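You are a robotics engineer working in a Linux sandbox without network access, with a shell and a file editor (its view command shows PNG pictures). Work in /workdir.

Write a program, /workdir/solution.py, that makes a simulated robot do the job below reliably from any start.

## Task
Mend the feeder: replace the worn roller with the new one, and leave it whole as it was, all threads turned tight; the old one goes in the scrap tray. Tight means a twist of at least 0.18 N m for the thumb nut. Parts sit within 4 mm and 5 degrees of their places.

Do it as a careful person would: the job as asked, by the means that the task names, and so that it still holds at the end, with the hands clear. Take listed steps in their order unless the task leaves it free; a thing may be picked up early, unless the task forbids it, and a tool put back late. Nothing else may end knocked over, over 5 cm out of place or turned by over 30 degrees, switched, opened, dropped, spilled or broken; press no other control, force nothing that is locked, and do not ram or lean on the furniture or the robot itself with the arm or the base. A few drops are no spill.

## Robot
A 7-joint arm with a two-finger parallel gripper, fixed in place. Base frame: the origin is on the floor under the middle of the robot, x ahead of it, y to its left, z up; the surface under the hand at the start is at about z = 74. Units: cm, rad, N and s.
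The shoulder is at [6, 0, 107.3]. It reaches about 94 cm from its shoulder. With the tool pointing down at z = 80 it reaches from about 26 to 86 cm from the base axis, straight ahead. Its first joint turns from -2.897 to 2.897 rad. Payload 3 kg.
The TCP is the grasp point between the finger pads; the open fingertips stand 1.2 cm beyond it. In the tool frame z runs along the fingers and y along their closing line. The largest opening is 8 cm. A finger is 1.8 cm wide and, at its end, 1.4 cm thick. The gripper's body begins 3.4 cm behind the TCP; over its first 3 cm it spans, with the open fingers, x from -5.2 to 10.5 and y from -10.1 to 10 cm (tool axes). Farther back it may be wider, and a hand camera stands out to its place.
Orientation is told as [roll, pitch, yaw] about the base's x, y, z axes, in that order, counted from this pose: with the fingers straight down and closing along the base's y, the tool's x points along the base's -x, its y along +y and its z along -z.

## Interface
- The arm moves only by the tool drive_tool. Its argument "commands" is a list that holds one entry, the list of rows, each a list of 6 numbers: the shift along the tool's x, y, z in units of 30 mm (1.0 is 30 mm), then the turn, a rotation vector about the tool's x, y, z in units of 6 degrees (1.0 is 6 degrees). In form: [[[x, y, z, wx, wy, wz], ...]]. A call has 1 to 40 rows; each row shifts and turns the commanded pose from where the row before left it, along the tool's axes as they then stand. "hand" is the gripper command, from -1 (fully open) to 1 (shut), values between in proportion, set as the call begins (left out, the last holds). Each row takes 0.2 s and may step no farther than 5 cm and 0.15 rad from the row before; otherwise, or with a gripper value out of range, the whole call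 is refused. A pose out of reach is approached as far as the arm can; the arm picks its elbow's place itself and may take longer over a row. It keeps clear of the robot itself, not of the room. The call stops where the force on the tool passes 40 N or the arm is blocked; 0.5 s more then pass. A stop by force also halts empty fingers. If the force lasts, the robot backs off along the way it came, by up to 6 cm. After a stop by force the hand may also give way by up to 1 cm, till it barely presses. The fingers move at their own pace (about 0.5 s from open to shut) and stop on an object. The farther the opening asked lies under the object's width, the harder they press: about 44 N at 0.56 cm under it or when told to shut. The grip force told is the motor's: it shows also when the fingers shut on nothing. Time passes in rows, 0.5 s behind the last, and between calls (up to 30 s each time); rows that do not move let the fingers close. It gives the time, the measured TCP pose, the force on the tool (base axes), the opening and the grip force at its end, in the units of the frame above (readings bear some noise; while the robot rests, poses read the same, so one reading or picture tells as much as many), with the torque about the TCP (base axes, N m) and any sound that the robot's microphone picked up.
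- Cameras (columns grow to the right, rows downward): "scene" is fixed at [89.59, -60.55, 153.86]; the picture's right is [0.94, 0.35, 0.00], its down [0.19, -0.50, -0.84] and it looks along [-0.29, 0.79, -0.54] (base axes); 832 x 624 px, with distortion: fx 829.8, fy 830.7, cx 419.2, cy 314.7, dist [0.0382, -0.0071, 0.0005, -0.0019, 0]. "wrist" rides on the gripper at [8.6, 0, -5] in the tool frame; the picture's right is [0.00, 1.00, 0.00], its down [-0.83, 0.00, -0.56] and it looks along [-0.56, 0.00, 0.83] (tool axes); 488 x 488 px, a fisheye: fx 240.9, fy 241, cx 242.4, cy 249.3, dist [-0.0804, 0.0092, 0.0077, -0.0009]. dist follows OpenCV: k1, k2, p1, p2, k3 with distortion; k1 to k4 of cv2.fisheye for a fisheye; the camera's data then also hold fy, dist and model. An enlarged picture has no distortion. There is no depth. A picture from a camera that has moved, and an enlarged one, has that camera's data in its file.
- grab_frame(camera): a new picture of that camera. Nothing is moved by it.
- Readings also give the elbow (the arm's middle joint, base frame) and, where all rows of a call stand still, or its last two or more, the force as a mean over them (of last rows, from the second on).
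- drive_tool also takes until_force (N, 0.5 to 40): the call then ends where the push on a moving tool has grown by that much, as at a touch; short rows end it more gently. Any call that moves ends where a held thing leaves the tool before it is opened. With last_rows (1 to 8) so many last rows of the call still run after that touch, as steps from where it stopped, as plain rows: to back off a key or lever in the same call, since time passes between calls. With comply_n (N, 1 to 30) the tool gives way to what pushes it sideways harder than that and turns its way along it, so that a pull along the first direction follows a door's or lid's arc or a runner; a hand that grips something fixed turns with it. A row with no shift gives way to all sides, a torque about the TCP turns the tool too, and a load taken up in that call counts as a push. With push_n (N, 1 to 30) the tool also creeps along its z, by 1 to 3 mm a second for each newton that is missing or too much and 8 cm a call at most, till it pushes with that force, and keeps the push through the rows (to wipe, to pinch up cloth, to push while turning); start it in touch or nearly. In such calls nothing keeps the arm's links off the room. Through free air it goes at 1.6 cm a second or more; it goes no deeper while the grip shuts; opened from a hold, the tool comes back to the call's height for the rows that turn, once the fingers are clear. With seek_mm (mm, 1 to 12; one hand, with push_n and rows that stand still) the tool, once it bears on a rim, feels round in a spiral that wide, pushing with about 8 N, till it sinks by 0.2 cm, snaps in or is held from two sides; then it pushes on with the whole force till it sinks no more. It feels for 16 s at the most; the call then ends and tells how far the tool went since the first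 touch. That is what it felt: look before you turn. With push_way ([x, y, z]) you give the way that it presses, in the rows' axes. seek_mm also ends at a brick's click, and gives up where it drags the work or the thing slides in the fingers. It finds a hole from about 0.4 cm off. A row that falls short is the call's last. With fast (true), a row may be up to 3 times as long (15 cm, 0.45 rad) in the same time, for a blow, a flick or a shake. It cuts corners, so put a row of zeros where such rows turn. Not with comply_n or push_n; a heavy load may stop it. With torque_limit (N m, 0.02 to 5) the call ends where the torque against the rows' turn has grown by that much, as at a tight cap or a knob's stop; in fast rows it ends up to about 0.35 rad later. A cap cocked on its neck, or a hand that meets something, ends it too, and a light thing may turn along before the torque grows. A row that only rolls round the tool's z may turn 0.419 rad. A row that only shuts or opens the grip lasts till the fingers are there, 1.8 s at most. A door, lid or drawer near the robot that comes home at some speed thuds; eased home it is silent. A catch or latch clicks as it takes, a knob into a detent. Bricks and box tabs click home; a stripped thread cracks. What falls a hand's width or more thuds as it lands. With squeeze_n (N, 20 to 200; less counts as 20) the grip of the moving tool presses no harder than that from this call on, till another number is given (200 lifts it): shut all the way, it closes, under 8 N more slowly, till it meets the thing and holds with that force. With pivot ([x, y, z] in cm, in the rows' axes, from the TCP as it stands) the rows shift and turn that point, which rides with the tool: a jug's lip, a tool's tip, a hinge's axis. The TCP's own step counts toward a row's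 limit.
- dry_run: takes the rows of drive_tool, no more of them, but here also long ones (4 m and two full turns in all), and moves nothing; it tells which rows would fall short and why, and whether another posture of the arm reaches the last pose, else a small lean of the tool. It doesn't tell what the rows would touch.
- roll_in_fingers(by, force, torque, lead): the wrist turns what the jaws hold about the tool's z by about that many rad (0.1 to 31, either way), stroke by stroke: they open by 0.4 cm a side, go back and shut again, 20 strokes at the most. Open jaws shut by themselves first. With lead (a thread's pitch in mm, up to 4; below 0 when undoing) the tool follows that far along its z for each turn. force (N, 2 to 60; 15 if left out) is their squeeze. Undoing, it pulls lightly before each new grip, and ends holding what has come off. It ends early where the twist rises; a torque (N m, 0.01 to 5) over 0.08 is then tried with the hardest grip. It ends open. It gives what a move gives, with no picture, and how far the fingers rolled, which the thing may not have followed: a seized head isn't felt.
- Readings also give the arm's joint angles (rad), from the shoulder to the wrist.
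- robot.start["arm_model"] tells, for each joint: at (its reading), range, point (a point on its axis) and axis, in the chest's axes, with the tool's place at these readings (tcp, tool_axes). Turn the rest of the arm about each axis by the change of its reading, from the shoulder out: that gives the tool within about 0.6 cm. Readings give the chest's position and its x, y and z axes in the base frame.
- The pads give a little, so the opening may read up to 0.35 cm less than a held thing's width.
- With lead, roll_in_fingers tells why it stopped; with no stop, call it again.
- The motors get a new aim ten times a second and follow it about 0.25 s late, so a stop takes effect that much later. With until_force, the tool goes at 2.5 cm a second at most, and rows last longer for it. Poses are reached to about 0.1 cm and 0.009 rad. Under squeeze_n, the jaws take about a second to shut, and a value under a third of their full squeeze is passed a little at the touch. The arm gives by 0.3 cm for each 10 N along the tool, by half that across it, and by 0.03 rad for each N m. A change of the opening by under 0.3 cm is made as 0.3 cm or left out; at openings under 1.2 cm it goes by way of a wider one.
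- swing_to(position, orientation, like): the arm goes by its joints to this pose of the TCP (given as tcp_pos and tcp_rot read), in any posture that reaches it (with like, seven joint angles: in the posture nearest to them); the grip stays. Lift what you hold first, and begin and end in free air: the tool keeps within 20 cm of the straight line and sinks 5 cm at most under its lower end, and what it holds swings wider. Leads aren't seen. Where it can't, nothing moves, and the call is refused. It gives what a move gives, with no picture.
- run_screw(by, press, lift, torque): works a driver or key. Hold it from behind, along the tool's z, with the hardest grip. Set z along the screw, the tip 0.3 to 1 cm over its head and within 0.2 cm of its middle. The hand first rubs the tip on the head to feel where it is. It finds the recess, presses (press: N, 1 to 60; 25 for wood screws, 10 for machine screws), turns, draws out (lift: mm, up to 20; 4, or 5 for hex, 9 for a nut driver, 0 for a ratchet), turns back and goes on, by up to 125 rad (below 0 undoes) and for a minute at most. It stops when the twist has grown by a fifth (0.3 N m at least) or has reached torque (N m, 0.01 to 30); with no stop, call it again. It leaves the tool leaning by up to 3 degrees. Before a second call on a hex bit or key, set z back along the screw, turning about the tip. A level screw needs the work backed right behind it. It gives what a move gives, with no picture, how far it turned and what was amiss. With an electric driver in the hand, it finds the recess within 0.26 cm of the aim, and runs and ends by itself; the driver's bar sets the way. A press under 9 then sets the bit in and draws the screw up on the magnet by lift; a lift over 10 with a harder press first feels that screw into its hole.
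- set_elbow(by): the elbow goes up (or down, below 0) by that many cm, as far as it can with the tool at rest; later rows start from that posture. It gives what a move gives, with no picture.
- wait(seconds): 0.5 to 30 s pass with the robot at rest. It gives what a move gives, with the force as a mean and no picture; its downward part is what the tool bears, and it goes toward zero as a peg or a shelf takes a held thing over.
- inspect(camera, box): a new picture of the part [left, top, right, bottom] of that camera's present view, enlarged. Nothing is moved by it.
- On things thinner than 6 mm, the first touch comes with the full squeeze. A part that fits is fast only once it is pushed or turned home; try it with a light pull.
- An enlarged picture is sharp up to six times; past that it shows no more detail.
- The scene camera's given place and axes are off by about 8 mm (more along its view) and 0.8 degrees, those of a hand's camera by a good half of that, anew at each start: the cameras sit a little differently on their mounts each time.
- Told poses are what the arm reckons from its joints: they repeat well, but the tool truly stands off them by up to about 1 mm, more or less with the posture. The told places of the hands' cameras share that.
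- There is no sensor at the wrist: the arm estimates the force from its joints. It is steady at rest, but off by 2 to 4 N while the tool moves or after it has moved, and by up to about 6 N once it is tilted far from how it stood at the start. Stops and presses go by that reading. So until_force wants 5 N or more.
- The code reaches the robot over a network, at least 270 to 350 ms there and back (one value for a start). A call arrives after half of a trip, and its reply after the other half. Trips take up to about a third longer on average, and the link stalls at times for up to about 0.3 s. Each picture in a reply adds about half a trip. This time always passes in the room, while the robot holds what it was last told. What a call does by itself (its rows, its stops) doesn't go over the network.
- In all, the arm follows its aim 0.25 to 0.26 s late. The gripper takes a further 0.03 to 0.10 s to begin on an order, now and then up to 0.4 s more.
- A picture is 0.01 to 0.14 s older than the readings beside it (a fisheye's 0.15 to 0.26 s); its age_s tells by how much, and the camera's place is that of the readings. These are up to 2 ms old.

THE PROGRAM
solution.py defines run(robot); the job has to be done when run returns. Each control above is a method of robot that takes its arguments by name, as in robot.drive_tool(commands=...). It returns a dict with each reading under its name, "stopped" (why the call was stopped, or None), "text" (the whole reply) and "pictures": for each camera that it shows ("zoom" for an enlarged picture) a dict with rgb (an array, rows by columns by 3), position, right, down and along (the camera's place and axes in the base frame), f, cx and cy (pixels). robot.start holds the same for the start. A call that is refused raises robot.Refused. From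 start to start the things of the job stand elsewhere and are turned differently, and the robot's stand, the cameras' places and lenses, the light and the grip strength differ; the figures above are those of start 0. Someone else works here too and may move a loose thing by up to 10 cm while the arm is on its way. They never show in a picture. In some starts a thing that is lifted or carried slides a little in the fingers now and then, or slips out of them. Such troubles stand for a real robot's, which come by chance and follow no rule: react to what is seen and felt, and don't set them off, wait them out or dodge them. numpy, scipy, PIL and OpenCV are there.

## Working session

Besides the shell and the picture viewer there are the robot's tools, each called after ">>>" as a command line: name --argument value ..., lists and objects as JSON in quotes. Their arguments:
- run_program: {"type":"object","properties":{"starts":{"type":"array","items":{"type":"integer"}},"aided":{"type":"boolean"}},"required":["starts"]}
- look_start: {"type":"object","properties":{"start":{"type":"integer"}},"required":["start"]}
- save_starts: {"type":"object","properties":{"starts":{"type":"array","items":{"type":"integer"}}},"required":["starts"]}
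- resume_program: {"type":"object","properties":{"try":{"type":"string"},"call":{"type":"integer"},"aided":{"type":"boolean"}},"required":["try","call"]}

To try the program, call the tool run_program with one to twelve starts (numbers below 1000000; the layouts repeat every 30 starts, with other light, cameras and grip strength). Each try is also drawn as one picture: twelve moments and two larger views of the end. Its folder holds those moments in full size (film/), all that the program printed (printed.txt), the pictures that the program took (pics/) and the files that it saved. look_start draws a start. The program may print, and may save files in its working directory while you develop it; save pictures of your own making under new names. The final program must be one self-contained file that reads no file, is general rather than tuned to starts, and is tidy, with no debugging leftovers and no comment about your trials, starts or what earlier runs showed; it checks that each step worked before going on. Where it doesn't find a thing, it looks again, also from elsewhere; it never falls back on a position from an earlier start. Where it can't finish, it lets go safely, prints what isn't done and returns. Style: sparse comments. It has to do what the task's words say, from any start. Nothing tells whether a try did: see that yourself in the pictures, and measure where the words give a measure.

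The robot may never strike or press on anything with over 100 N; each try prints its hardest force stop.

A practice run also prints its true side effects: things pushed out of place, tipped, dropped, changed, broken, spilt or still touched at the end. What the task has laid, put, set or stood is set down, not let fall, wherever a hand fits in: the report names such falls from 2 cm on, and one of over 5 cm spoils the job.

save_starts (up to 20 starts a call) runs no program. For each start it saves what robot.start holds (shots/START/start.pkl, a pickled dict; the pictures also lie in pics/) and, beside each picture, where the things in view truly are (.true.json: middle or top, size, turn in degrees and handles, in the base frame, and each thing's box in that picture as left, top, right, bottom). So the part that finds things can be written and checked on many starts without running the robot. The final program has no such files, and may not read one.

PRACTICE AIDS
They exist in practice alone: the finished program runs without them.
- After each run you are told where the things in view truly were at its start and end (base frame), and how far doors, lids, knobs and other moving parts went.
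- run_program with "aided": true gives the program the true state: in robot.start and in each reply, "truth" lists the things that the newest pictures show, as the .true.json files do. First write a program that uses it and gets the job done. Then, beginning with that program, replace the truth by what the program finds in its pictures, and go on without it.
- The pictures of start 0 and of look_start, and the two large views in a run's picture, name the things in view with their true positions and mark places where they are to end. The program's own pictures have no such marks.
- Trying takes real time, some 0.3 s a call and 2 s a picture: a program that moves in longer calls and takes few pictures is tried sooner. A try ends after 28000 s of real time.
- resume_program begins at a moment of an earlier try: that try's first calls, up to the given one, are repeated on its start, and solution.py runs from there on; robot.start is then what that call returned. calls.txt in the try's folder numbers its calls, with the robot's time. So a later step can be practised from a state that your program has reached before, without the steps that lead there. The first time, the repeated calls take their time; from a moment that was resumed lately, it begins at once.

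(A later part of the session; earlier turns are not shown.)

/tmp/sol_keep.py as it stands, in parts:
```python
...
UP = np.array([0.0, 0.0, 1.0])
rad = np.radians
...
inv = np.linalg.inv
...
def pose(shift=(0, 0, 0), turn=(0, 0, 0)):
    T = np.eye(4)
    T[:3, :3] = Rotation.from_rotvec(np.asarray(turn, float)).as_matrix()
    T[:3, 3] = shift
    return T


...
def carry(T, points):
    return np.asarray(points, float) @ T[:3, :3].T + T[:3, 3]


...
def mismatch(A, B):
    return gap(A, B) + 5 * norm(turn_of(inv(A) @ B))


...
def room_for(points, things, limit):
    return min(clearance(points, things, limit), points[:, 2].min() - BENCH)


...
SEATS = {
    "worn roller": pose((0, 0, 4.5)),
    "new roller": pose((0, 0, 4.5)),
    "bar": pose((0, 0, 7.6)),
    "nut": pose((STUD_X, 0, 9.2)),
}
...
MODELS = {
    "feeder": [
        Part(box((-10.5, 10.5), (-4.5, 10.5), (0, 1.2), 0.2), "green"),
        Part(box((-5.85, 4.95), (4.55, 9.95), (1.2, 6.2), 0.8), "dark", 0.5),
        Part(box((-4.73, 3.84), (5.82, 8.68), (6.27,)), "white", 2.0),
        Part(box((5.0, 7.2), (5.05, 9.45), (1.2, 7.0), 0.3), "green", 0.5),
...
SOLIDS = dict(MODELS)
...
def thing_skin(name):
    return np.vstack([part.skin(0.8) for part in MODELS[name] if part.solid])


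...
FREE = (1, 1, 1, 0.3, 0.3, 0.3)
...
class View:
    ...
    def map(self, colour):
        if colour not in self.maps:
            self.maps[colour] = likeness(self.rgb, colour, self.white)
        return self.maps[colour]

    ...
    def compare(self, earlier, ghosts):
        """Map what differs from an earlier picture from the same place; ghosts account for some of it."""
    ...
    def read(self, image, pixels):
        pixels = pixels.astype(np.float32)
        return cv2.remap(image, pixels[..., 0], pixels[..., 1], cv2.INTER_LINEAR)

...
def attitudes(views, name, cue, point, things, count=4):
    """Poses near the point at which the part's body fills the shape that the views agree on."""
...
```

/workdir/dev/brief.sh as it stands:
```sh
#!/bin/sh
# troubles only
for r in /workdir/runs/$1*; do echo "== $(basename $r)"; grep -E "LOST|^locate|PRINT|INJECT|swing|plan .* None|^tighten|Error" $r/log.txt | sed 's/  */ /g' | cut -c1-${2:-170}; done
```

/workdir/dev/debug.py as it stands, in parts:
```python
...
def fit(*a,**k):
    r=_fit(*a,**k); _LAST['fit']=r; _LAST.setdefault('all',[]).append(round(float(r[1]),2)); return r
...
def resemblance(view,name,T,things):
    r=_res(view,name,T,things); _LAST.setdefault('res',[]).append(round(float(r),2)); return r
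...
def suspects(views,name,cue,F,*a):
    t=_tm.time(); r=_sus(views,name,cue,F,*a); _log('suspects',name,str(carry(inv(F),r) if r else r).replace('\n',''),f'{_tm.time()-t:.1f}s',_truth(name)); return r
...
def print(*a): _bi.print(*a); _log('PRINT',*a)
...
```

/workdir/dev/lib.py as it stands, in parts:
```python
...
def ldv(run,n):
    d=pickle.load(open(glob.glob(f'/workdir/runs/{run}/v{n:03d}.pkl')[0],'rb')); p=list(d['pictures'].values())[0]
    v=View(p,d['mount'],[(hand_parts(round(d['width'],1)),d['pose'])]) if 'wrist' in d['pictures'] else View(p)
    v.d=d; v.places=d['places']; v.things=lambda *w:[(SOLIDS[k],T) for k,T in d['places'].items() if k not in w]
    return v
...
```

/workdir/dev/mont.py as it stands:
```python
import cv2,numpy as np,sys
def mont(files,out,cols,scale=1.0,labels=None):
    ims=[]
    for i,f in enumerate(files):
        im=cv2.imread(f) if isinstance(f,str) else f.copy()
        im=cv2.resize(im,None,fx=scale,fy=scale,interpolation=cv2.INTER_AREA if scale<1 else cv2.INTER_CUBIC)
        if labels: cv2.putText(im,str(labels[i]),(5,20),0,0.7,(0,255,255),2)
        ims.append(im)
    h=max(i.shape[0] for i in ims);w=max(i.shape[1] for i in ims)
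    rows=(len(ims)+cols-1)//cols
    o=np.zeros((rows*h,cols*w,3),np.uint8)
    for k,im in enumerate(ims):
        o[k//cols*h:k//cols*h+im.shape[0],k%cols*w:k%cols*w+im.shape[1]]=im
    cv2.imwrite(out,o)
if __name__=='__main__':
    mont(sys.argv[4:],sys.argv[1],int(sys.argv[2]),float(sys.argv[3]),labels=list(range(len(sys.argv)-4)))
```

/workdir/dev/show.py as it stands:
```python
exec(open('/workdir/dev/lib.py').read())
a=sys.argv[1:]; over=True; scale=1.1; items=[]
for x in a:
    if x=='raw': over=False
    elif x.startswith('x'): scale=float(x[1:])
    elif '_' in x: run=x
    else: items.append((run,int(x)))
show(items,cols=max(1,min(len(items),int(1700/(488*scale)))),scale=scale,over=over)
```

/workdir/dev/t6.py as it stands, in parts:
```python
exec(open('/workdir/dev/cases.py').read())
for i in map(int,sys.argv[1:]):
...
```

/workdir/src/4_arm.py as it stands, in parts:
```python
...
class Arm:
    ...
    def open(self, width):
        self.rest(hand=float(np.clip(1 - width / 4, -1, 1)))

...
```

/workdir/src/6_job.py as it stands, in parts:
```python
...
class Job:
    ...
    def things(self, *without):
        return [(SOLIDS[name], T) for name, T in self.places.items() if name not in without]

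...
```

>>> run_program --starts '[53,31,35,46,40,55]' --aided true

```text
start 53: the program ran to its end; ended at 880 s after 302 calls; force stops 0; side effects: none; picture: runs/031_start53/film.png
truly, at the start (base frame, cm): new roller middle [73.8, 24.3, 76.0], turned -15.0 degrees; pressure bar middle [71.5, 10.0, 82.5], turned -90.0 degrees; thumb nut middle [71.5, 1.2, 83.2], turned -90.0 degrees; worn roller middle [71.5, 9.5, 78.5], turned -90.0 degrees; scrap tray top [67.2, -17.5, 74.4], turned -74.0 degrees
truly, at the end (base frame, cm): new roller middle [73.8, 24.3, 76.0], turned -15.0 degrees; pressure bar middle [63.9, 13.9, 75.6], turned -91.0 degrees; thumb nut middle [58.4, 0.8, 74.9], turned -56.0 degrees; worn roller middle [71.5, 9.5, 78.5], turned -90.0 degrees; scrap tray top [67.2, -17.5, 74.4], turned -74.0 degrees; leaflet middle [96.5, 14.3, 87.3], turned -88.0 degrees; roller cradle middle [65.6, 36.7, 75.8], turned -92.0 degrees
Trying to take the thumb nut off: the nut slipped out of the fingers.
Trying to take the pressure bar off: the bar slipped out of the fingers.
Trying to lay the worn roller in the scrap tray: the worn roller slipped out of the fingers.
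Trying to lay the worn roller in the scrap tray: the worn roller was not found.
Trying to lay the worn roller in the scrap tray: the worn roller was not found.
Trying to lay the worn roller in the scrap tray: the worn roller was not found.
Trying to lay the worn roller in the scrap tray: the worn roller was not found.
Trying to lay the worn roller in the scrap tray: the worn roller was not found.
Not done: lay the worn roller in the scrap tray; fit the new roller; put the pressure bar back; screw the thumb nut on tight.

start 31: the program ran to its end; ended at 1114 s after 408 calls; force stops 0; side effects: none; picture: runs/031_start31/film.png
truly, at the start (base frame, cm): new roller middle [46.0, 39.7, 76.0], turned -25.0 degrees; pressure bar middle [57.6, 57.6, 82.5], turned -45.0 degrees; thumb nut middle [63.9, 51.4, 83.2], turned -45.0 degrees; worn roller middle [58.0, 57.3, 78.5], turned -45.0 degrees; scrap tray top [73.9, 36.6, 74.4], turned -77.0 degrees; scrap tray middle [73.9, 36.6, 75.7], turned -77.0 degrees
truly, at the end (base frame, cm): new roller middle [46.0, 39.7, 76.0], turned -25.0 degrees; pressure bar middle [48.2, 56.5, 77.6], turned -41.0 degrees; thumb nut middle [61.8, 42.8, 74.9], turned -50.0 degrees; worn roller middle [76.3, 44.4, 76.0], turned -144.0 degrees; scrap tray top [76.2, 31.6, 74.4], turned -70.0 degrees; roller cradle middle [38.9, 65.8, 75.8], turned -28.0 degrees; leaflet middle [77.4, 73.8, 87.3], turned -42.0 degrees
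Trying to take the thumb nut off: the nut slipped out of the fingers.
Trying to take the pressure bar off: the bar slipped out of the fingers.
Trying to lay the worn roller in the scrap tray: the worn roller slipped out of the fingers.
Trying to lay the worn roller in the scrap tray: the worn roller was not found.
Trying to lay the worn roller in the scrap tray: the worn roller was not found.
Trying to lay the worn roller in the scrap tray: the worn roller was not found.
Trying to lay the worn roller in the scrap tray: the worn roller was not found.
Trying to lay the worn roller in the scrap tray: the worn roller was not found.
Not done: lay the worn roller in the scrap tray; fit the new roller; put the pressure bar back; screw the thumb nut on tight.

start 35: the program ran to its end; ended at 1175 s after 454 calls; force stops 0; side effects: wf roller on the floor; picture: runs/031_start35/film.png
truly, at the start (base frame, cm): new roller middle [48.3, 44.7, 76.0], turned -49.0 degrees; pressure bar middle [61.2, 54.1, 82.5], turned -45.0 degrees; thumb nut middle [67.4, 47.9, 83.2], turned -45.0 degrees; worn roller middle [61.5, 53.7, 78.5], turned -45.0 degrees; scrap tray top [76.8, 31.3, 74.4], turned -42.0 degrees
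truly, at the end (base frame, cm): pressure bar middle [61.3, 24.4, 75.6], turned -45.0 degrees; thumb nut middle [62.0, 39.7, 74.9], turned -53.0 degrees; worn roller middle [76.6, 31.2, 76.4], turned -42.0 degrees; scrap tray top [76.8, 31.3, 74.4], turned -42.0 degrees; leaflet middle [79.8, 65.7, 87.3], turned -45.0 degrees; roller cradle middle [43.5, 70.8, 75.8], turned -30.0 degrees
Trying to take the thumb nut off: the nut slipped out of the fingers.
Trying to take the pressure bar off: the bar slipped out of the fingers.
Trying to fit the new roller: the new roller slipped out of the fingers.
Trying to fit the new roller: the new roller was not found.
Trying to fit the new roller: the new roller was not found.
Trying to fit the new roller: the new roller was not found.
Trying to fit the new roller: the new roller was not found.
Trying to fit the new roller: the new roller was not found.
Not done: fit the new roller; put the pressure bar back; screw the thumb nut on tight.

start 46: the program ran to its end; ended at 1202 s after 433 calls; force stops 0; side effects: none; picture: runs/031_start46/film.png
truly, at the start (base frame, cm): new roller middle [81.8, 29.5, 76.0], turned -107.0 degrees; pressure bar middle [71.5, 0.0, 82.5], turned -90.0 degrees; thumb nut middle [71.5, -8.8, 83.2], turned -90.0 degrees; worn roller middle [71.5, -0.5, 78.5], turned -90.0 degrees; scrap tray top [65.5, -24.0, 74.4], turned -88.0 degrees; roller cradle middle [60.8, 23.3, 75.8], turned -85.0 degrees
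truly, at the end (base frame, cm): new roller middle [71.5, -0.7, 78.5], turned -90.0 degrees; pressure bar middle [71.6, -0.1, 82.5], turned -90.0 degrees; thumb nut middle [71.5, -8.8, 83.2], turned -129.0 degrees; worn roller middle [65.7, -24.2, 76.4], turned 91.0 degrees; scrap tray top [65.5, -24.0, 74.4], turned -88.0 degrees; roller cradle middle [60.8, 23.3, 75.8], turned -85.0 degrees; leaflet middle [94.9, -9.8, 87.3], turned -98.0 degrees
Trying to take the thumb nut off: the nut slipped out of the fingers.
Trying to take the pressure bar off: the bar slipped out of the fingers.
Trying to lay the worn roller in the scrap tray: the worn roller slipped out of the fingers.
Trying to fit the new roller: the new roller slipped out of the fingers.
The feeder is mended.

start 40: the program ran to its end; ended at 992 s after 362 calls; force stops 0; side effects: none; picture: runs/031_start40/film.png
truly, at the start (base frame, cm): new roller middle [88.0, 24.8, 76.0], turned -85.0 degrees; pressure bar middle [71.5, -5.0, 82.5], turned -90.0 degrees; thumb nut middle [71.5, -13.8, 83.2], turned -90.0 degrees; worn roller middle [71.5, -5.5, 78.5], turned -90.0 degrees; scrap tray top [76.0, -31.8, 74.4], turned -78.0 degrees; roller cradle middle [62.9, 11.4, 75.8], turned -100.0 degrees
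truly, at the end (base frame, cm): new roller middle [71.5, -5.5, 78.5], turned -90.0 degrees; pressure bar middle [48.5, 0.9, 75.6], turned -90.0 degrees; thumb nut middle [58.1, -14.2, 74.9], turned -104.0 degrees; worn roller middle [76.4, -32.0, 76.4], turned -78.0 degrees; scrap tray top [75.9, -31.9, 74.4], turned -78.0 degrees; roller cradle middle [62.9, 11.4, 75.8], turned -100.0 degrees; leaflet middle [97.3, -5.8, 87.3], turned -88.0 degrees
Trying to take the pressure bar off: the bar slipped out of the fingers.
Trying to lay the worn roller in the scrap tray: the worn roller slipped out of the fingers.
Trying to fit the new roller: the new roller slipped out of the fingers.
Trying to put the pressure bar back: the arm fell short.
Trying to put the pressure bar back: the arm fell short.
Trying to put the pressure bar back: the arm fell short.
Trying to put the pressure bar back: the arm fell short.
Trying to put the pressure bar back: the arm fell short.
Trying to put the pressure bar back: the arm fell short.
Not done: put the pressure bar back; screw the thumb nut on tight.

start 55: the program ran to its end; ended at 1465 s after 542 calls; force stops 0; side effects: none; picture: runs/031_start55/film.png
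truly, at the start (base frame, cm): new roller middle [64.7, 31.8, 76.5], turned 18.0 degrees; pressure bar middle [71.5, 10.0, 82.5], turned -90.0 degrees; thumb nut middle [71.5, 1.2, 83.2], turned -90.0 degrees; worn roller middle [71.5, 9.5, 78.5], turned -90.0 degrees; scrap tray top [64.2, -10.2, 74.4], turned -117.0 degrees; scrap tray middle [64.2, -10.2, 75.7], turned -117.0 degrees
truly, at the end (base frame, cm): new roller middle [71.5, 9.4, 78.5], turned -90.0 degrees; pressure bar middle [71.5, 10.1, 82.5], turned 90.0 degrees; thumb nut middle [71.5, 1.2, 83.2], turned 99.0 degrees; worn roller middle [63.9, -10.4, 76.4], turned -117.0 degrees; scrap tray top [64.1, -10.4, 74.4], turned -117.0 degrees; roller cradle middle [69.6, 31.2, 75.8], turned -96.0 degrees; leaflet middle [93.9, 2.1, 87.3], turned -98.0 degrees; scrap tray middle [64.1, -10.4, 75.7], turned -117.0 degrees
Trying to take the thumb nut off: the nut slipped out of the fingers.
Trying to fit the new roller: the new roller slipped out of the fingers.
Trying to put the pressure bar back: the bar slipped out of the fingers.
The feeder is mended.
```

```bash
cd /workdir; dev/brief.sh 031 175 | awk '!/not found|fell short/' | cut -c1-175 | head -120
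```

```text
== 031_start31
 #26 t59.2 swing -> [ 0.04 -8.01 26.01] lean 0 w 1.57 F[-0.5, -1.8, 0.2] Mz -0.13 w8.0 g0.0 J[ 0.8 0.5 0. 1.5 -0. 1.1 -2.3] 
locate new roller #35 [ 3.96 -21.07 1.94] x[0.94 0.35 0. ] z[ 0.04 -0.12 0.99] ev 0.94 of 16 3.6s TRUE [ 4.42 -20.8 2. ] yaw 20 tilt 0 z [74.0, 78.0]
INJECT drop nut
PRINT Trying to take the thumb nut off: the nut slipped out of the fingers.
locate nut #79 [13.47 -7.55 0.89] x[0.81 0.58 0.01] z[-0. -0.01 1. ] ev 0.96 of 16 8.7s TRUE [13.39 -7.43 0.9 ] yaw -5 tilt 0 z [74.0, 75.8]
INJECT drop bar
PRINT Trying to take the pressure bar off: the bar slipped out of the fingers.
locate bar #124 [-6.04 -7.5 2.72] x[-0.98 -0.07 0.2 ] z[0.2 0.01 0.98] ev 0.86 of 66 38.4s TRUE [-5.91 -7.37 3.6 ] yaw 4 tilt 11 z [74.0, 81.3]
 #129 t473.4 swing -> [-17.96 -4.98 27.99] lean 0 w -1.88 F[0.3, -0.2, -0.6] Mz -0.11 w8.0 g0.1 J[ 1.1 0.7 0. 1.1 -0. 1.3 1.2] 
INJECT drop worn roller
PRINT Trying to lay the worn roller in the scrap tray: the worn roller slipped out of the fingers.
check tray shown 1.00 share 0.41 res 0.77 [26.41 -3.38 -0. ] x[-0.84 0.54 0. ] z[ 0. -0. 1.] rival [0.97][1.02] LOST TRUE [31.49 -5.16 1.7 ] yaw -25 tilt 0 z [74.0, 77.5]
locate worn roller #169 None ev 0.0 of 16 4.8s TRUE [22.51 3.96 2. ] yaw -99 tilt 43 z [73.2, 78.8]
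locate worn roller #177 None ev 0.31 of 26 5.8s TRUE [22.51 3.96 2. ] yaw -99 tilt 43 z [73.2, 78.8]
locate worn roller #185 None ev 0.24 of 16 4.6s TRUE [22.51 3.96 2. ] yaw -99 tilt 43 z [73.2, 78.8]
locate worn roller #193 None ev 0.27 of 26 6.6s TRUE [22.51 3.96 2. ] yaw -99 tilt 43 z [73.2, 78.8]
locate worn roller #201 None ev 0.0 of 17 3.4s TRUE [22.51 3.96 2. ] yaw -99 tilt 43 z [73.2, 78.8]
locate worn roller #220 None ev 0.0 of 24 6.8s TRUE [22.51 3.96 2. ] yaw -99 tilt 43 z [73.2, 78.8]
locate worn roller #228 None ev 0.3 of 34 10.8s TRUE [22.51 3.96 2. ] yaw -99 tilt 43 z [73.2, 78.8]
locate worn roller #236 None ev 0.0 of 16 6.5s TRUE [22.51 3.96 2. ] yaw -99 tilt 43 z [73.2, 78.8]
locate worn roller #244 None ev 0.31 of 42 8.3s TRUE [22.51 3.96 2. ] yaw -99 tilt 43 z [73.2, 78.8]
locate worn roller #252 None ev 0.0 of 17 6.5s TRUE [22.51 3.96 2. ] yaw -99 tilt 43 z [73.2, 78.8]
 #263 t783.1 swing -> [-0.06 -8. 26.02] lean 0 w 1.57 F[0.3, 0.3, -2.0] Mz -0.09 w7.96 g0.1 J[ 0.8 0.5 0. 1.5 -0. 1.1 -2.3] 
locate worn roller #272 None ev 0.0 of 16 8.9s TRUE [22.51 3.96 2. ] yaw -99 tilt 43 z [73.2, 78.8]
locate worn roller #280 None ev 0.0 of 18 7.3s TRUE [22.51 3.96 2. ] yaw -99 tilt 43 z [73.2, 78.8]
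locate worn roller #288 None ev 0.0 of 24 8.5s TRUE [22.51 3.96 2. ] yaw -99 tilt 43 z [73.2, 78.8]
locate worn roller #296 None ev 0.24 of 26 4.3s TRUE [22.51 3.96 2. ] yaw -99 tilt 43 z [73.2, 78.8]
locate worn roller #304 None ev 0.0 of 17 3.2s TRUE [22.51 3.96 2. ] yaw -99 tilt 43 z [73.2, 78.8]
locate worn roller #323 None ev 0.0 of 16 4.3s TRUE [22.51 3.96 2. ] yaw -99 tilt 43 z [73.2, 78.8]
locate worn roller #331 None ev 0.0 of 16 3.1s TRUE [22.51 3.96 2. ] yaw -99 tilt 43 z [73.2, 78.8]
locate worn roller #339 None ev 0.0 of 16 4.9s TRUE [22.51 3.96 2. ] yaw -99 tilt 43 z [73.2, 78.8]
locate worn roller #347 None ev 0.0 of 18 3.1s TRUE [22.51 3.96 2. ] yaw -99 tilt 43 z [73.2, 78.8]
locate worn roller #355 None ev 0.0 of 17 2.9s TRUE [22.51 3.96 2. ] yaw -99 tilt 43 z [73.2, 78.8]
 #358 t1001.0 swing -> [-3.92 -5.07 36.96] lean 0 w -0.83 F[0.7, -1.0, -1.2] Mz -0.05 w7.96 g0.1 J[ 0.9 0.6 -0. 1.1 0. 1.4 0.1] 
locate worn roller #375 None ev 0.0 of 16 2.8s TRUE [22.51 3.96 2. ] yaw -99 tilt 43 z [73.2, 78.8]
locate worn roller #383 None ev 0.21 of 18 3.4s TRUE [22.51 3.96 2. ] yaw -99 tilt 43 z [73.2, 78.8]
locate worn roller #391 None ev 0.26 of 24 3.5s TRUE [22.51 3.96 2. ] yaw -99 tilt 43 z [73.2, 78.8]
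locate worn roller #399 None ev 0.25 of 18 3.4s TRUE [22.51 3.96 2. ] yaw -99 tilt 43 z [73.2, 78.8]
locate worn roller #407 None ev 0.0 of 17 3.5s TRUE [22.51 3.96 2. ] yaw -99 tilt 43 z [73.2, 78.8]
PRINT Not done: lay the worn roller in the scrap tray; fit the new roller; put the pressure bar back; screw the thumb nut on tight.
== 031_start35
 #26 t59.2 swing -> [ 0.04 -8. 26.13] lean 0 w 1.64 F[-1.8, 0.5, 0.2] Mz -0.04 w8.0 g0.0 J[ 0.7 0.5 0. 1.5 -0. 1.1 -2.4] 
locate new roller #35 [ -2.97 -15.71 2.05] x[ 1. -0.07 -0. ] z[-0.03 -0.38 0.92] ev 0.89 of 16 5.7s TRUE [ -2.52 -15.79 2. ] yaw -4 tilt 0 z [74.0, 78.0]
INJECT drop nut
PRINT Trying to take the thumb nut off: the nut slipped out of the fingers.
locate nut #78 None ev 0.49 of 24 8.9s TRUE [10.29 -8.95 0.9 ] yaw -6 tilt 0 z [74.0, 75.8]
locate nut #86 [10.26 -8.89 0.95] x[ 0.86 -0.51 -0.07] z[ 0.06 -0.03 1. ] ev 0.93 of 16 3.7s TRUE [10.29 -8.95 0.9 ] yaw -6 tilt 0 z [74.0, 75.8]
INJECT drop bar
PRINT Trying to take the pressure bar off: the bar slipped out of the fingers.
check new roller shown 1.00 share 0.06 res 0.14 [ -2.97 -15.69 2.05] x[ 1. -0.07 -0. ] z[-0.03 -0.38 0.92] rival [0.57][0.67] LOST TRUE [ -2.74 -18.27 2. ] yaw -6 tilt 67 z [7
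locate new roller #129 [ -3.23 -18.13 2.02] x[ 1. -0.1 0. ] z[-0.06 -0.56 0.83] ev 0.85 of 18 10.2s TRUE [ -2.74 -18.27 2. ] yaw -6 tilt 67 z [73.4, 78.6]
locate bar #137 [ 7.64 -7.51 1.4 ] x[-0.87 -0.48 -0. ] z[ 0.22 -0.41 0.89] ev 0.8 of 66 20.9s TRUE [ 7.74 -7.96 2.2 ] yaw 29 tilt 27 z [74.0, 78.3]
INJECT drop new roller
PRINT Trying to fit the new roller: the new roller slipped out of the fingers.
locate new roller #230 None ev 0.0 of 16 4.6s TRUE [ 33.39 -64.15 -72. ] yaw -34 tilt 80 z [-0.3, 4.3]
locate new roller #238 None ev 0.0 of 16 7.6s TRUE [ 33.39 -64.15 -72. ] yaw -34 tilt 80 z [-0.3, 4.3]
locate new roller #246 None ev 0.0 of 17 7.3s TRUE [ 33.39 -64.15 -72. ] yaw -34 tilt 80 z [-0.3, 4.3]
locate new roller #254 None ev 0.0 of 17 6.0s TRUE [ 33.39 -64.15 -72. ] yaw -34 tilt 80 z [-0.3, 4.3]
locate new roller #273 None ev 0.0 of 16 7.0s TRUE [ 33.39 -64.15 -72. ] yaw -34 tilt 80 z [-0.3, 4.3]
locate new roller #281 None ev 0.0 of 16 7.0s TRUE [ 33.39 -64.15 -72. ] yaw -34 tilt 80 z [-0.3, 4.3]
locate new roller #289 None ev 0.0 of 16 8.6s TRUE [ 33.39 -64.15 -72. ] yaw -34 tilt 80 z [-0.3, 4.3]
locate new roller #297 None ev 0.0 of 17 9.4s TRUE [ 33.39 -64.15 -72. ] yaw -34 tilt 80 z [-0.3, 4.3]
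locate new roller #305 None ev 0.0 of 17 7.9s TRUE [ 33.39 -64.15 -72. ] yaw -34 tilt 80 z [-0.3, 4.3]
 #308 t861.9 swing -> [-4.1 -4.98 36.95] lean 0 w -0.76 F[-1.0, 0.4, -0.3] Mz 0.07 w8.0 g0.0 J[ 0.8 0.6 0. 1.1 -0. 1.4 0. ] 
locate new roller #325 None ev 0.0 of 16 3.1s TRUE [ 33.39 -64.15 -72. ] yaw -34 tilt 80 z [-0.3, 4.3]
locate new roller #333 None ev 0.0 of 16 3.0s TRUE [ 33.39 -64.15 -72. ] yaw -34 tilt 80 z [-0.3, 4.3]
locate new roller #341 None ev 0.0 of 16 3.0s TRUE [ 33.39 -64.15 -72. ] yaw -34 tilt 80 z [-0.3, 4.3]
locate new roller #349 None ev 0.0 of 17 5.1s TRUE [ 33.39 -64.15 -72. ] yaw -34 tilt 80 z [-0.3, 4.3]
locate new roller #357 None ev 0.0 of 17 5.6s TRUE [ 33.39 -64.15 -72. ] yaw -34 tilt 80 z [-0.3, 4.3]
 #360 t973.4 swing -> [-3.96 -5.09 37.02] lean 0 w -0.77 F[-2.1, 0.2, -0.5] Mz 0.02 w8.0 g0.2 J[ 0.8 0.6 0. 1.1 -0. 1.4 0. ] 
locate new roller #377 None ev 0.0 of 16 4.0s TRUE [ 33.39 -64.15 -72. ] yaw -34 tilt 80 z [-0.3, 4.3]
locate new roller #385 None ev 0.0 of 16 2.8s TRUE [ 33.39 -64.15 -72. ] yaw -34 tilt 80 z [-0.3, 4.3]
locate new roller #393 None ev 0.0 of 17 3.0s TRUE [ 33.39 -64.15 -72. ] yaw -34 tilt 80 z [-0.3, 4.3]
locate new roller #401 None ev 0.0 of 17 3.0s TRUE [ 33.39 -64.15 -72. ] yaw -34 tilt 80 z [-0.3, 4.3]
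 #404 t1069.1 swing -> [-4.03 -5.04 37.06] lean 0 w -0.77 F[-2.0, 0.5, -0.9] Mz 0.22 w8.0 g0.0 J[ 0.8 0.6 0. 1.1 -0. 1.4 0.1] 
locate new roller #421 None ev 0.0 of 16 2.7s TRUE [ 33.39 -64.15 -72. ] yaw -34 tilt 80 z [-0.3, 4.3]
locate new roller #429 None ev 0.0 of 16 3.3s TRUE [ 33.39 -64.15 -72. ] yaw -34 tilt 80 z [-0.3, 4.3]
locate new roller #437 None ev 0.0 of 16 3.0s TRUE [ 33.39 -64.15 -72. ] yaw -34 tilt 80 z [-0.3, 4.3]
locate new roller #445 None ev 0.0 of 17 3.5s TRUE [ 33.39 -64.15 -72. ] yaw -34 tilt 80 z [-0.3, 4.3]
locate new roller #453 None ev 0.0 of 17 3.2s TRUE [ 33.39 -64.15 -72. ] yaw -34 tilt 80 z [-0.3, 4.3]
PRINT Not done: fit the new roller; put the pressure bar back; screw the thumb nut on tight.
== 031_start40
locate new roller #34 [-30.24 16.54 1.98] x[1. 0.08 0. ] z[ 0.01 -0.19 0.98] ev 0.91 of 16 5.4s TRUE [-29.6 16.63 2. ] yaw 5 tilt 0 z [74.0, 78.0]
INJECT drop bar
PRINT Trying to take the pressure bar off: the bar slipped out of the fingers.
locate bar #107 [ 1.37 -12.94 1.55] x[0.92 0.4 0. ] z[ 0.4 -0.92 -0.01] ev 0.71 of 84 46.7s TRUE [ 1.91 -13.77 1.6 ] yaw 24 tilt 90 z [74.0, 77.2]
 #114 t440.1 swing -> [ 0.05 -19.92 25.9 ] lean 0 w -0.69 F[-0.5, -0.2, 0.7] Mz 0.07 w8.0 g0.0 J[-0.1 -0.2 -0. 2.5 0. 0.8 -0.1] 
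INJECT drop worn roller
PRINT Trying to lay the worn roller in the scrap tray: the worn roller slipped out of the fingers.
locate worn roller #153 None ev 0.0 of 17 5.0s TRUE [23.16 4.17 3. ] yaw 11 tilt 16 z [73.5, 80.6]
locate worn roller #161 None ev 0.0 of 24 6.3s TRUE [23.16 4.17 3. ] yaw 11 tilt 16 z [73.5, 80.6]
locate worn roller #169 None ev 0.0 of 18 4.0s TRUE [23.16 4.17 3. ] yaw 11 tilt 16 z [73.5, 80.6]
locate worn roller #177 [22.55 4.05 3.02] x[ 0.96 0.19 -0.2 ] z[0.14 0.3 0.94] ev 0.63 of 25 5.0s TRUE [23.16 4.17 3. ] yaw 11 tilt 16 z [73.5, 80.6]
 #197 t629.4 swing -> [-3.86 -4.87 37.07] lean 0 w -0.77 F[-2.4, -0.2, -0.6] Mz 0.07 w8.0 g0.0 J[-0. 0.2 -0. 1.8 -0. 1.2 -0. ] 
INJECT drop new roller
PRINT Trying to fit the new roller: the new roller slipped out of the fingers.
 #229 t694.0 swing -> [16.1 -4.93 27.9 ] lean 0 w 0.57 F[0.1, -1.9, -1.3] Mz -0.03 w8.0 g0.0 J[-0.3 0.3 0. 1.8 -0. 1.1 -1.4] 
locate new roller #240 [-30.27 16.35 1.97] x[1. 0.09 0. ] z[ 0. -0.06 1. ] ev 0.92 of 17 4.7s TRUE [-29.6 16.43 2. ] yaw 5 tilt 7 z [73.7, 78.2]
check bar shown 0.98 share 0.40 res 0.59 [ 2.86 -13.85 1.55] x[0.92 0.4 0. ] z[ 0.4 -0.92 -0.01] rival [0.58][0.76] LOST TRUE [ 1.91 -13.77 1.6 ] yaw 24 tilt 90 z [74.0, 77.2]
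 #290 t822.1 swing -> [16.03 -5.08 28.03] lean 0 w 0.57 F[-0.3, -1.5, -0.1] Mz -0.07 w8.0 g0.1 J[-0.3 0.3 0. 1.8 -0. 1.1 -1.4] 
locate bar #301 None ev 0.0 of 66 30.2s TRUE [ 1.91 -13.77 1.6 ] yaw 24 tilt 90 z [74.0, 77.2]
locate bar #309 [ 1.37 -12.95 1.57] x[0.92 0.4 0. ] z[ 0.4 -0.92 -0.01] ev 0.71 of 68 23.6s TRUE [ 1.91 -13.77 1.6 ] yaw 24 tilt 90 z [74.0, 77.2]
PRINT Not done: put the pressure bar back; screw the thumb nut on tight.
== 031_start46
 #24 t55.8 swing -> [16.01 -4.99 28.02] lean 0 w 0.50 F[0.7, -1.3, 0.9] Mz -0.05 w8.0 g0.0 J[-0.2 0.3 -0. 1.8 0. 1. -1.3] 
locate new roller #35 [-29.94 10.47 1.98] x[ 0.96 -0.29 0. ] z[0.06 0.21 0.98] ev 0.9 of 16 5.0s TRUE [-29.39 10.21 2. ] yaw -17 tilt 0 z [74.0, 78.0]
INJECT drop nut
PRINT Trying to take the thumb nut off: the nut slipped out of the fingers.
locate nut #84 [ 6.69 -9.33 0.88] x[ 0.99 0.17 -0.01] z[ 0.02 -0.02 1. ] ev 0.95 of 16 7.5s TRUE [ 6.79 -9.52 0.9 ] yaw -17 tilt 0 z [74.0, 75.8]
 #93 t375.2 swing -> [16.08 -5.02 28.03] lean 0 w 0.50 F[0.5, 0.3, 0.5] Mz -0.12 w8.0 g0.0 J[-0.3 0.3 -0. 1.8 -0. 1. -1.3] 
INJECT drop bar
PRINT Trying to take the pressure bar off: the bar slipped out of the fingers.
locate bar #130 [ 0. -14.39 0.68] x[1. 0.01 0. ] z[-0. 0.01 1. ] ev 0.89 of 66 43.1s TRUE [ 0.09 -14.52 1.6 ] yaw 1 tilt 0 z [74.0, 77.2]
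INJECT drop worn roller
PRINT Trying to lay the worn roller in the scrap tray: the worn roller slipped out of the fingers.
 #159 t534.0 swing -> [-4.01 -5. 37. ] lean 0 w -0.85 F[-0.5, 0.1, 0.8] Mz -0.05 w8.0 g0.0 J[ 0.1 0.2 -0. 1.8 0. 1.2 0.1] 
locate worn roller #176 [12.55 -2.74 4.45] x[0.87 0.18 0.45] z[-0.42 -0.19 0.89] ev 0.61 of 16 4.1s TRUE [13.1 -2.73 4.7 ] yaw 12 tilt 38 z [73.5, 84.0]
INJECT drop new roller
PRINT Trying to fit the new roller: the new roller slipped out of the fingers.
```

```bash
cd /workdir && n=$(grep -n "fell short" runs/031_start40/log.txt | head -1 | cut -d: -f1); sed -n "$((n-12)),$((n+2))p" runs/031_start40/log.txt | cut -c1-300
```

```text
  #316 t922.8 drive 4 {'hand': 1.0} -> [  2.21 -15.1    2.12] lean 31 w -0.24 F[-0.7, -2.8, 0.7] Mz 0.26 w6.99 g31.7 J[-0.6  0.6  0.5  2.2  2.1  0.1 -2.8]  
lift bar
  #317 t925.3 drive 7 {'until_force': 18} -> [  2.22 -15.13   5.1 ] lean 30 w -0.24 F[0.1, -1.9, -6.3] Mz -0.06 w6.99 g30.7 J[-0.7  0.6  0.6  2.2  2.  -0.  -2.7]  
  #318 pic wrist
feel bar share 0.76 best 0.76 of 1 tool-in-thing [0.05 0.46 2.37] z[-0.   -0.85 -0.52] at [  1.22 -12.99   4.6 ] x[0.92 0.4  0.  ] z[ 0.4  -0.91  0.02]
bring
  #319 t930.5 drive 13  -> [ 1.1  -7.86 17.1 ] lean 44 w 1.09 F[-0.9, -0.8, -5.3] Mz -0.23 w6.98 g31.2 J[ 0.9  0.4 -0.9  2.3  2.1  0.4 -3.6]  
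  #320 t932.9 drive 13  -> [ 0.43 -3.81 17.04] lean 51 w 1.81 F[0.6, 0.0, -4.4] Mz -0.2 w6.98 g30.9 J[ 1.4  1.7 -1.5  2.3  2.6  1.2 -3.6]  ['out of reach, approached as far as the arm can: row 8 (row 8: joint 2, 7 at its end (1 is at the shoulder); short by 0.5 cm and 0.105 rad)']
  #321 t934.0 drive 6  -> [ 0.3  -3.63 17.12] lean 51 w 1.82 F[-0.9, -0.9, -4.6] Mz -0.16 w6.99 g31.3 J[ 1.4  1.7 -1.5  2.3  2.6  1.2 -3.6]  ['out of reach, approached as far as the arm can: row 1 (row 1: joint 2, 7 at its end (1 is at the shoulder); short by 0.5 cm and 0.105 rad)']
  #322 t935.0 drive 6  -> [ 0.21 -3.57 17.14] lean 51 w 1.82 F[-1.4, -0.6, -3.8] Mz -0.19 w6.99 g31.5 J[ 1.4  1.7 -1.5  2.3  2.6  1.2 -3.6]  ['out of reach, approached as far as the arm can: row 1 (row 1: joint 2, 7 at its end (1 is at the shoulder); short by 0.4 cm and 0.105 rad)']
  #323 t936.1 drive 6  -> [ 0.12 -3.46 17.29] lean 51 w 1.81 F[-1.4, -1.1, -4.4] Mz -0.13 w6.99 g30.7 J[ 1.4  1.7 -1.5  2.3  2.5  1.2 -3.6]  ['out of reach, approached as far as the arm can: row 1 (row 1: joint 2, 7 at its end (1 is at the shoulder); short by 0.4 cm and 0.105 rad)']
  #324 t937.2 drive 6  -> [ 0.03 -3.35 17.33] lean 51 w 1.82 F[-1.1, -2.4, -4.2] Mz 0.05 w6.99 g30.6 J[ 1.4  1.7 -1.5  2.3  2.5  1.1 -3.6]  ['out of reach, approached as far as the arm can: row 1 (row 1: joint 2, 7 at its end (1 is at the shoulder); short by 0.4 cm and 0.105 rad)']
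PRINT Trying to put the pressure bar back: the arm fell short.
refit bar
bring
```

```bash
cd /workdir && grep -E "^suspects worn|^locate worn" runs/031_start53/log.txt | head -7 | cut -c1-200;  grep -E "^suspects worn" runs/031_start31/log.txt runs/031_start40/log.txt| head -2 | cut -c1-200; grep -E "^suspects worn" runs/031_start40/log.txt| cut -c1-200; grep -n -E "take_stock|pic wrist" runs/031_start31/log.txt | awk '{printf "%s ", $2=="" ? "|" : $2}' | cut -c1-700; echo; grep -n -E "take_stock|pic wrist" runs/031_start53/log.txt | awk '{printf "%s ", $2=="" ? "|" : $2}' | cut -c1-700; echo; grep -n -E "take_stock|pic wrist" runs/031_start40/log.txt | awk '{printf "%s ", $2=="" ? "|" : $2}' | cut -c1-700
```

```text
suspects worn roller [] 0.3s TRUE [ 0.61 -0.07  4.5 ] yaw -0 tilt 23 z [75.9, 81.1]
locate worn roller #183 None ev 0.37 of 26 7.5s TRUE [ 0.61 -0.07  4.5 ] yaw -0 tilt 23 z [75.9, 81.1]
locate worn roller #191 None ev 0.0 of 17 5.1s TRUE [ 0.61 -0.07  4.5 ] yaw -0 tilt 23 z [75.9, 81.1]
suspects worn roller [] 0.2s TRUE [ 0.61 -0.07  4.5 ] yaw -0 tilt 23 z [75.9, 81.1]
locate worn roller #210 None ev 0.43 of 26 8.0s TRUE [ 0.61 -0.07  4.5 ] yaw -0 tilt 23 z [75.9, 81.1]
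locate worn roller #218 None ev 0.0 of 17 5.6s TRUE [ 0.61 -0.07  4.5 ] yaw -0 tilt 23 z [75.9, 81.1]
suspects worn roller [] 0.3s TRUE [ 0.61 -0.07  4.5 ] yaw -0 tilt 23 z [75.9, 81.1]
runs/031_start31/log.txt:suspects worn roller [[22.97  7.6   2.5 ] [ 2.87 -2.7   5.82] [12.53 21.23 12.79]] 2.2s TRUE [22.51  3.96  2.  ] yaw -99 tilt 43 z [73.2, 78.8]
runs/031_start31/log.txt:suspects worn roller [[ 23.01   7.61   2.48] [  3.26  -2.64   5.89] [-34.61 -41.88  12.46]] 2.4s TRUE [22.51  3.96  2.  ] yaw -99 tilt 43 z [73.2, 78.8]
suspects worn roller [[22.59  4.08  4.4 ] [ 4.7  -0.71  7.21]] 0.6s TRUE [23.16  4.17  3.  ] yaw 11 tilt 16 z [73.5, 80.6]
#3 #5 #7 #9 #11 #13 #15 | #18 #20 #22 #24 #27 #29 #31 #33 #35 #38 #40 #43 #46 #49 #54 | #63 #65 #67 #69 #71 #73 #75 #77 #79 | #82 #84 #86 #88 #90 #98 | #108 #110 #112 #114 #116 #118 #120 #122 #124 | #127 #130 #132 #134 #136 #144 | #153 #155 #157 #159 #161 #163 #165 #167 #169 #171 #173 #175 #177 #179 #181 #183 #185 #187 #189 #191 #193 #195 #197 #199 #201 | #204 #206 #208 #210 #212 #214 #216 #218 #220 #222 #224 #226 #228 #230 #232 #234 #236 #238 #240 #242 #244 #246 #248 #250 #252 | #255 #257 #259 #261 #264 #266 #268 #270 #272 #274 #276 #278 #280 #282 #284 #286 #288 #290 #292 #294 #296 #298 #300 #302 #304 | #307 #309 #311 #313 #315 #317 #319 #321 #323 #325 #327 #329 #331 #333 #335 #337 #339 #34

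#3 #5 #7 #9 #11 #13 #15 | #18 #20 #22 #24 #26 #28 #30 #32 #34 #38 #40 #43 #46 #49 #54 | #62 #64 #66 #68 #70 #72 #74 #76 #78 #81 #88 #90 #96 | #100 #102 #104 #106 #108 #116 | #124 #126 #128 #130 #132 #134 #136 #138 #140 | #144 #146 #148 #150 #152 | #166 #168 #170 #173 #175 #177 #179 #181 #183 #185 #187 #189 #191 | #194 #196 #198 #200 #202 #204 #206 #208 #210 #212 #214 #216 #218 | #222 #224 #226 #228 #230 #232 #234 #236 #238 #240 #242 #244 #246 | #249 #251 #253 #256 #258 #260 #262 #264 #266 #268 #270 #272 #274 | #277 #279 #281 #283 #285 #287 #289 #291 #293 #295 #297 #299 #301 

#3 #5 #7 #9 #11 #13 #15 | #18 #20 #22 #24 #26 #28 #30 #32 #34 #39 #41 #44 #47 #50 #55 #58 #64 | #67 #69 #71 #73 #75 #83 | #91 #93 #95 #97 #99 #101 #103 #105 #107 | #110 #112 #115 #117 #119 #127 | #137 #139 #141 #143 #145 #147 #149 #151 #153 #155 #157 #159 #161 #163 #165 #167 #169 #171 #173 #175 #177 #180 #186 #188 #194 | #198 #200 #202 #204 #206 #209 #215 | #223 #225 #227 #230 #232 #234 #236 #238 #240 #243 #250 #254 #261 #264 | #267 #269 #271 #273 #275 #278 #281 | #284 #286 #288 #291 #293 #295 #297 #299 #301 #303 #305 #307 #309 #312 #318 #352 #354 #360 
```

```bash
cd /workdir && python3 dev/show.py raw x0.85 031_start53 177 179 181 183 031_start31 163 165 167 169 031_start40 147 149 151 153
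```

```text
(no output)
```

View /workdir/dev/m.png

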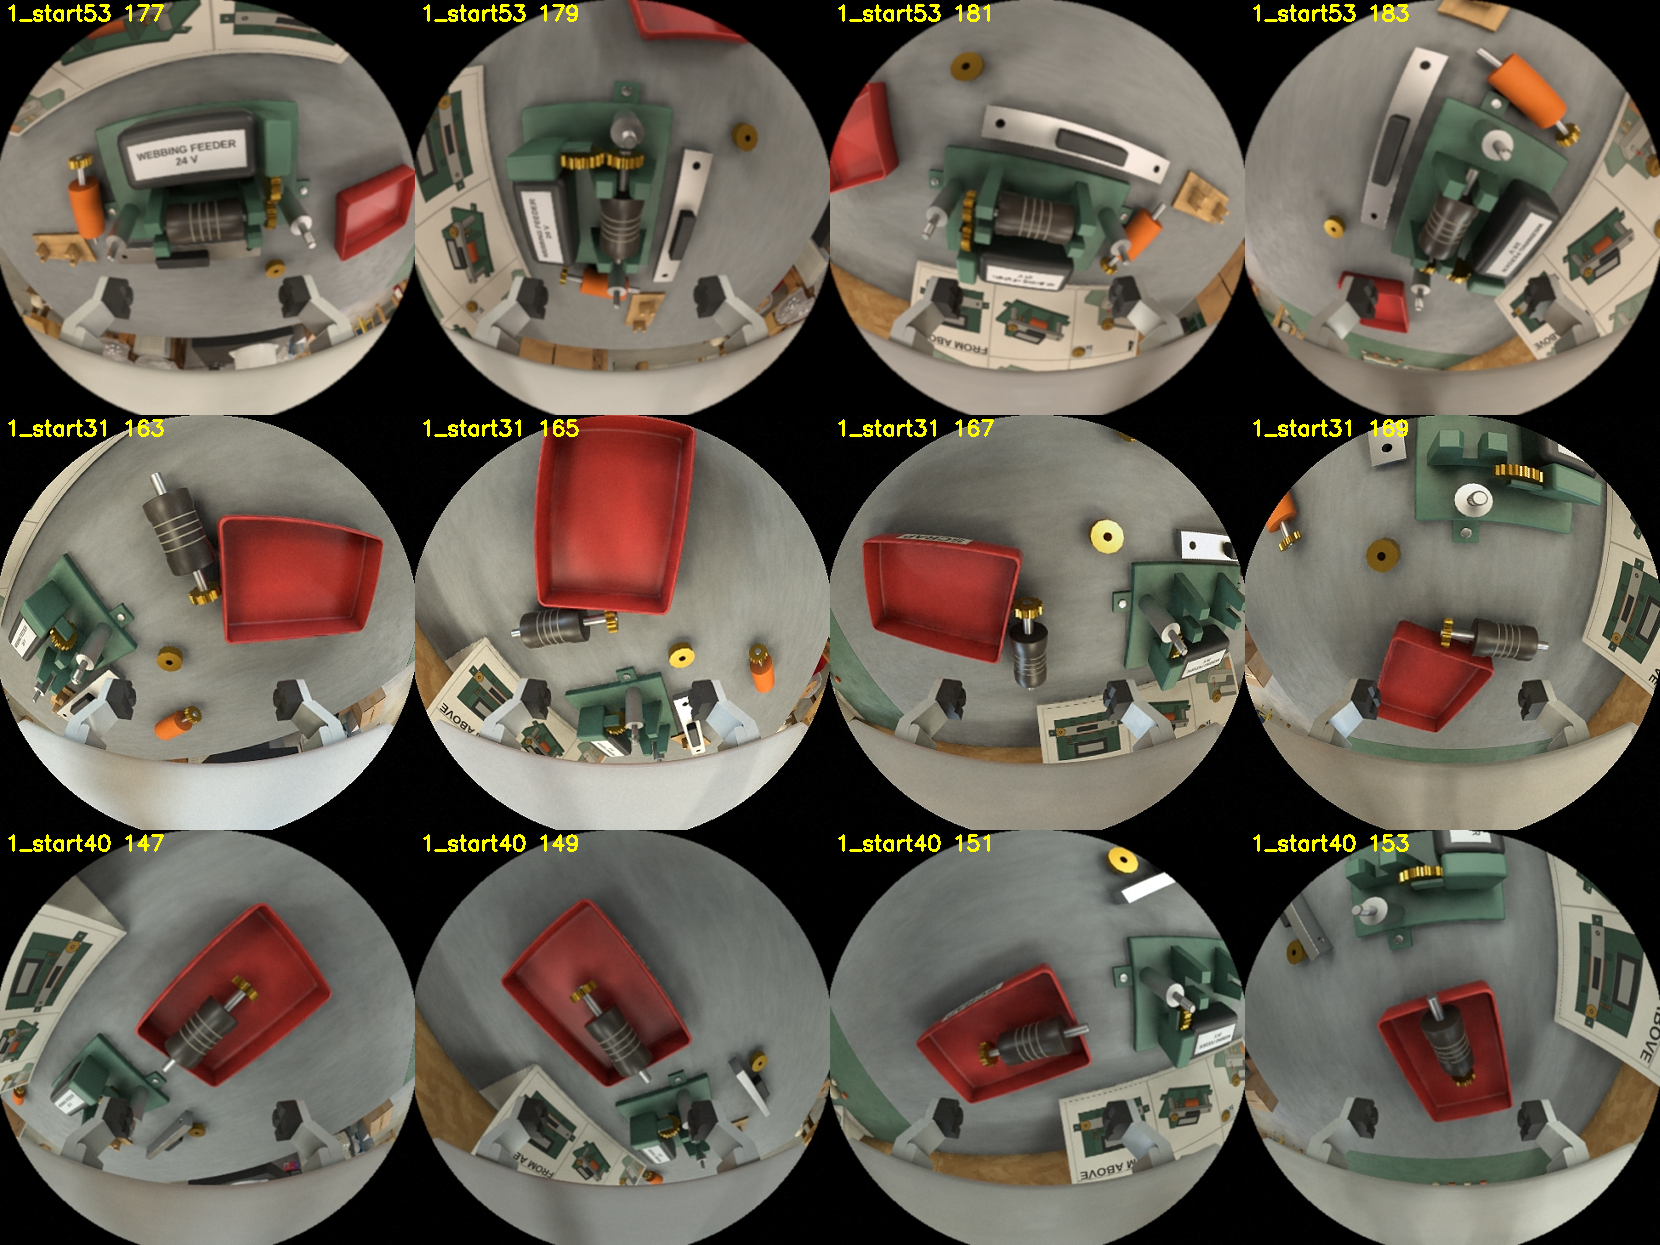

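```bash
cd /workdir && cat > dev/cases.py <<'EOF'
exec(open('/workdir/dev/lib.py').read())
W='worn roller'
CASES=(('027_start4','bar',(106,108,110,112),(82,86,88),(17,25,27)),('027_start2','bar',(124,126,128,130),(100,104,106),(68,72,74)),('027_start5','bar',(251,253,255,257),(227,231,233),(172,176,178)),('027_start22',W,(),(166,170,172),(135,137,139)),
 ('031_start53',W,(177,179,181,183),(166,168,170,173,175),(144,146,148,150,152)),
 ('031_start31',W,(163,165,167,169),(153,155,157,159,161),(127,130,132,134,136)),
 ('031_start40',W,(147,149,151,153),(137,139,141,143,145),(110,112,115,117,119)))
def case(i):
    run,name,close,tour,old=CASES[i]
    vs=[ldv(run,n) for n in close]; ts=[ldv(run,n) for n in tour]; os_=[ldv(run,n) for n in old]; F=ts[0].places['feeder']; th=ts[-1].things(name)
    o=os_[-1].places; now=ts[-1].places
    if run>'028': now=vs[0].places; th=vs[0].things(name)
    if run=='027_start4': o=ldv(run,38).places; now=ldv(run,116).places; now.pop(name,0); th=[(SOLIDS[k],T) for k,T in now.items()]
    if run=='027_start5': o=ldv(run,218).places; o.update({k:T for k,T in ldv(run,178).places.items()}); o['new roller']=ldv(run,163).places['new roller']
    if name not in o: o[name]=F@SEATS[name]
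    moved=[k for k in o if k not in now or mismatch(o[k],now[k])>0.7]
    gh=[(SOLIDS[k],p[k]) for p in (o,now) for k in moved if k in p]
    for a,b in zip(ts,os_): a.compare(b,gh+b.cover)
    return run,name,vs,ts,os_,F,th
EOF
cat > dev/t7.py <<'EOF'
exec(open('/workdir/dev/cases.py').read())
ims=[]
for i,G in ((4,pose((0.1,0,4.5))),(5,pose((22.59,4.45,2),UP*rad(-99))),(6,pose((22.55,4.05,3.02),UP*rad(11))@pose(turn=(0,0.2,0)))):
    run,name,vs,ts,os_,F,th=case(i)
    T,s=fit(vs,MODELS[name],F@G,FREE,(12,8,5,3,2,2),th); print(run,(inv(F)@T)[:3,3].round(2),round(s,2),[round(resemblance(v,name,T,th),2) for v in vs],room_for(carry(T,thing_skin(name)),th,1))
    S=suspects(ts,name,'change',F,th); print(carry(inv(F),S).round(1).tolist() if S else None)
    p=S[0] if S else (F@G)[:3,3]
    for views,cue in ((ts,'change'),(vs,'dark')):
        A=attitudes(views,name,cue,p,th); print(cue,[(inv(F)@g)[:3,[3,0]].T.round(1).tolist() for g in A[::2]])
    ims+=[np.dstack([(v.map('dark')*255).astype(np.uint8)]*3)[::4*1,::4*1].repeat(3,0).repeat(3,1) for v in vs]
mont(ims,'/workdir/dev/m.png',4)
EOF
python3 dev/t7.py
```

```text
031_start53 [-0.05 -0.1   4.59] 0.19 [np.float64(0.58), np.float64(0.56), np.float64(0.46), np.float64(0.47)] -0.03908822911453458
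None
change [[[3.7, -3.6, 2.1], [0.0, 1.0, 0.0]], [[3.7, -3.6, 2.1], [-0.3, 0.9, 0.0]], [[3.7, -3.6, 2.1], [-0.6, 0.8, 0.0]], [[3.7, -3.6, 2.1], [-0.9, 0.5, 0.0]]]
dark [[[2.5, 1.2, 3.3], [0.1, -1.0, -0.0]], [[2.5, 1.2, 3.3], [0.0, 0.9, 0.3]], [[2.5, -0.0, 3.3], [0.3, 0.9, 0.2]], [[1.3, 2.4, 5.7], [-1.0, 0.2, -0.0]]]
031_start31 [22.64  4.39  1.99] 0.62 [np.float64(0.71), np.float64(0.75), np.float64(0.69), np.float64(0.72)] -0.09014722605871484
[[23.0, 7.6, 2.5], [2.9, -2.7, 5.8], [12.5, 21.2, 12.8]]
change [[[23.0, 7.6, 2.5], [-0.5, -0.8, 0.3]], [[23.0, 7.6, 2.5], [-0.8, -0.5, 0.3]], [[23.0, 7.6, 2.5], [0.9, 0.4, -0.0]], [[23.0, 7.6, 2.5], [1.0, -0.1, -0.0]]]
dark [[[23.0, 2.5, 2.5], [-0.6, -0.8, 0.0]], [[23.0, 2.5, 1.3], [1.0, -0.1, -0.0]], [[23.0, 2.5, 2.5], [-0.4, -0.9, -0.0]], [[23.0, 4.2, 2.5], [0.1, 1.0, 0.2]]]
031_start40 [22.54  4.1   3.04] 0.49 [np.float64(0.79), np.float64(0.71), np.float64(0.62), np.float64(0.66)] -0.1703577212426467
[[22.6, 4.1, 4.4], [4.7, -0.7, 7.1], [19.8, 2.0, 7.4]]
change [[[21.4, 5.3, 3.2], [0.2, -1.0, 0.0]], [[26.2, 6.5, 2.0], [0.8, -0.6, 0.2]], [[26.2, 6.5, 2.0], [-0.9, 0.3, 0.2]], [[26.2, 6.5, 2.0], [0.5, -0.9, 0.2]]]
dark [[[22.6, 4.1, 3.2], [-1.0, -0.2, 0.2]], [[22.6, 4.1, 3.2], [0.9, 0.3, 0.2]], [[22.6, 4.1, 3.2], [-1.0, 0.2, 0.2]], [[22.6, 4.1, 3.2], [1.0, -0.0, 0.2]]]
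```

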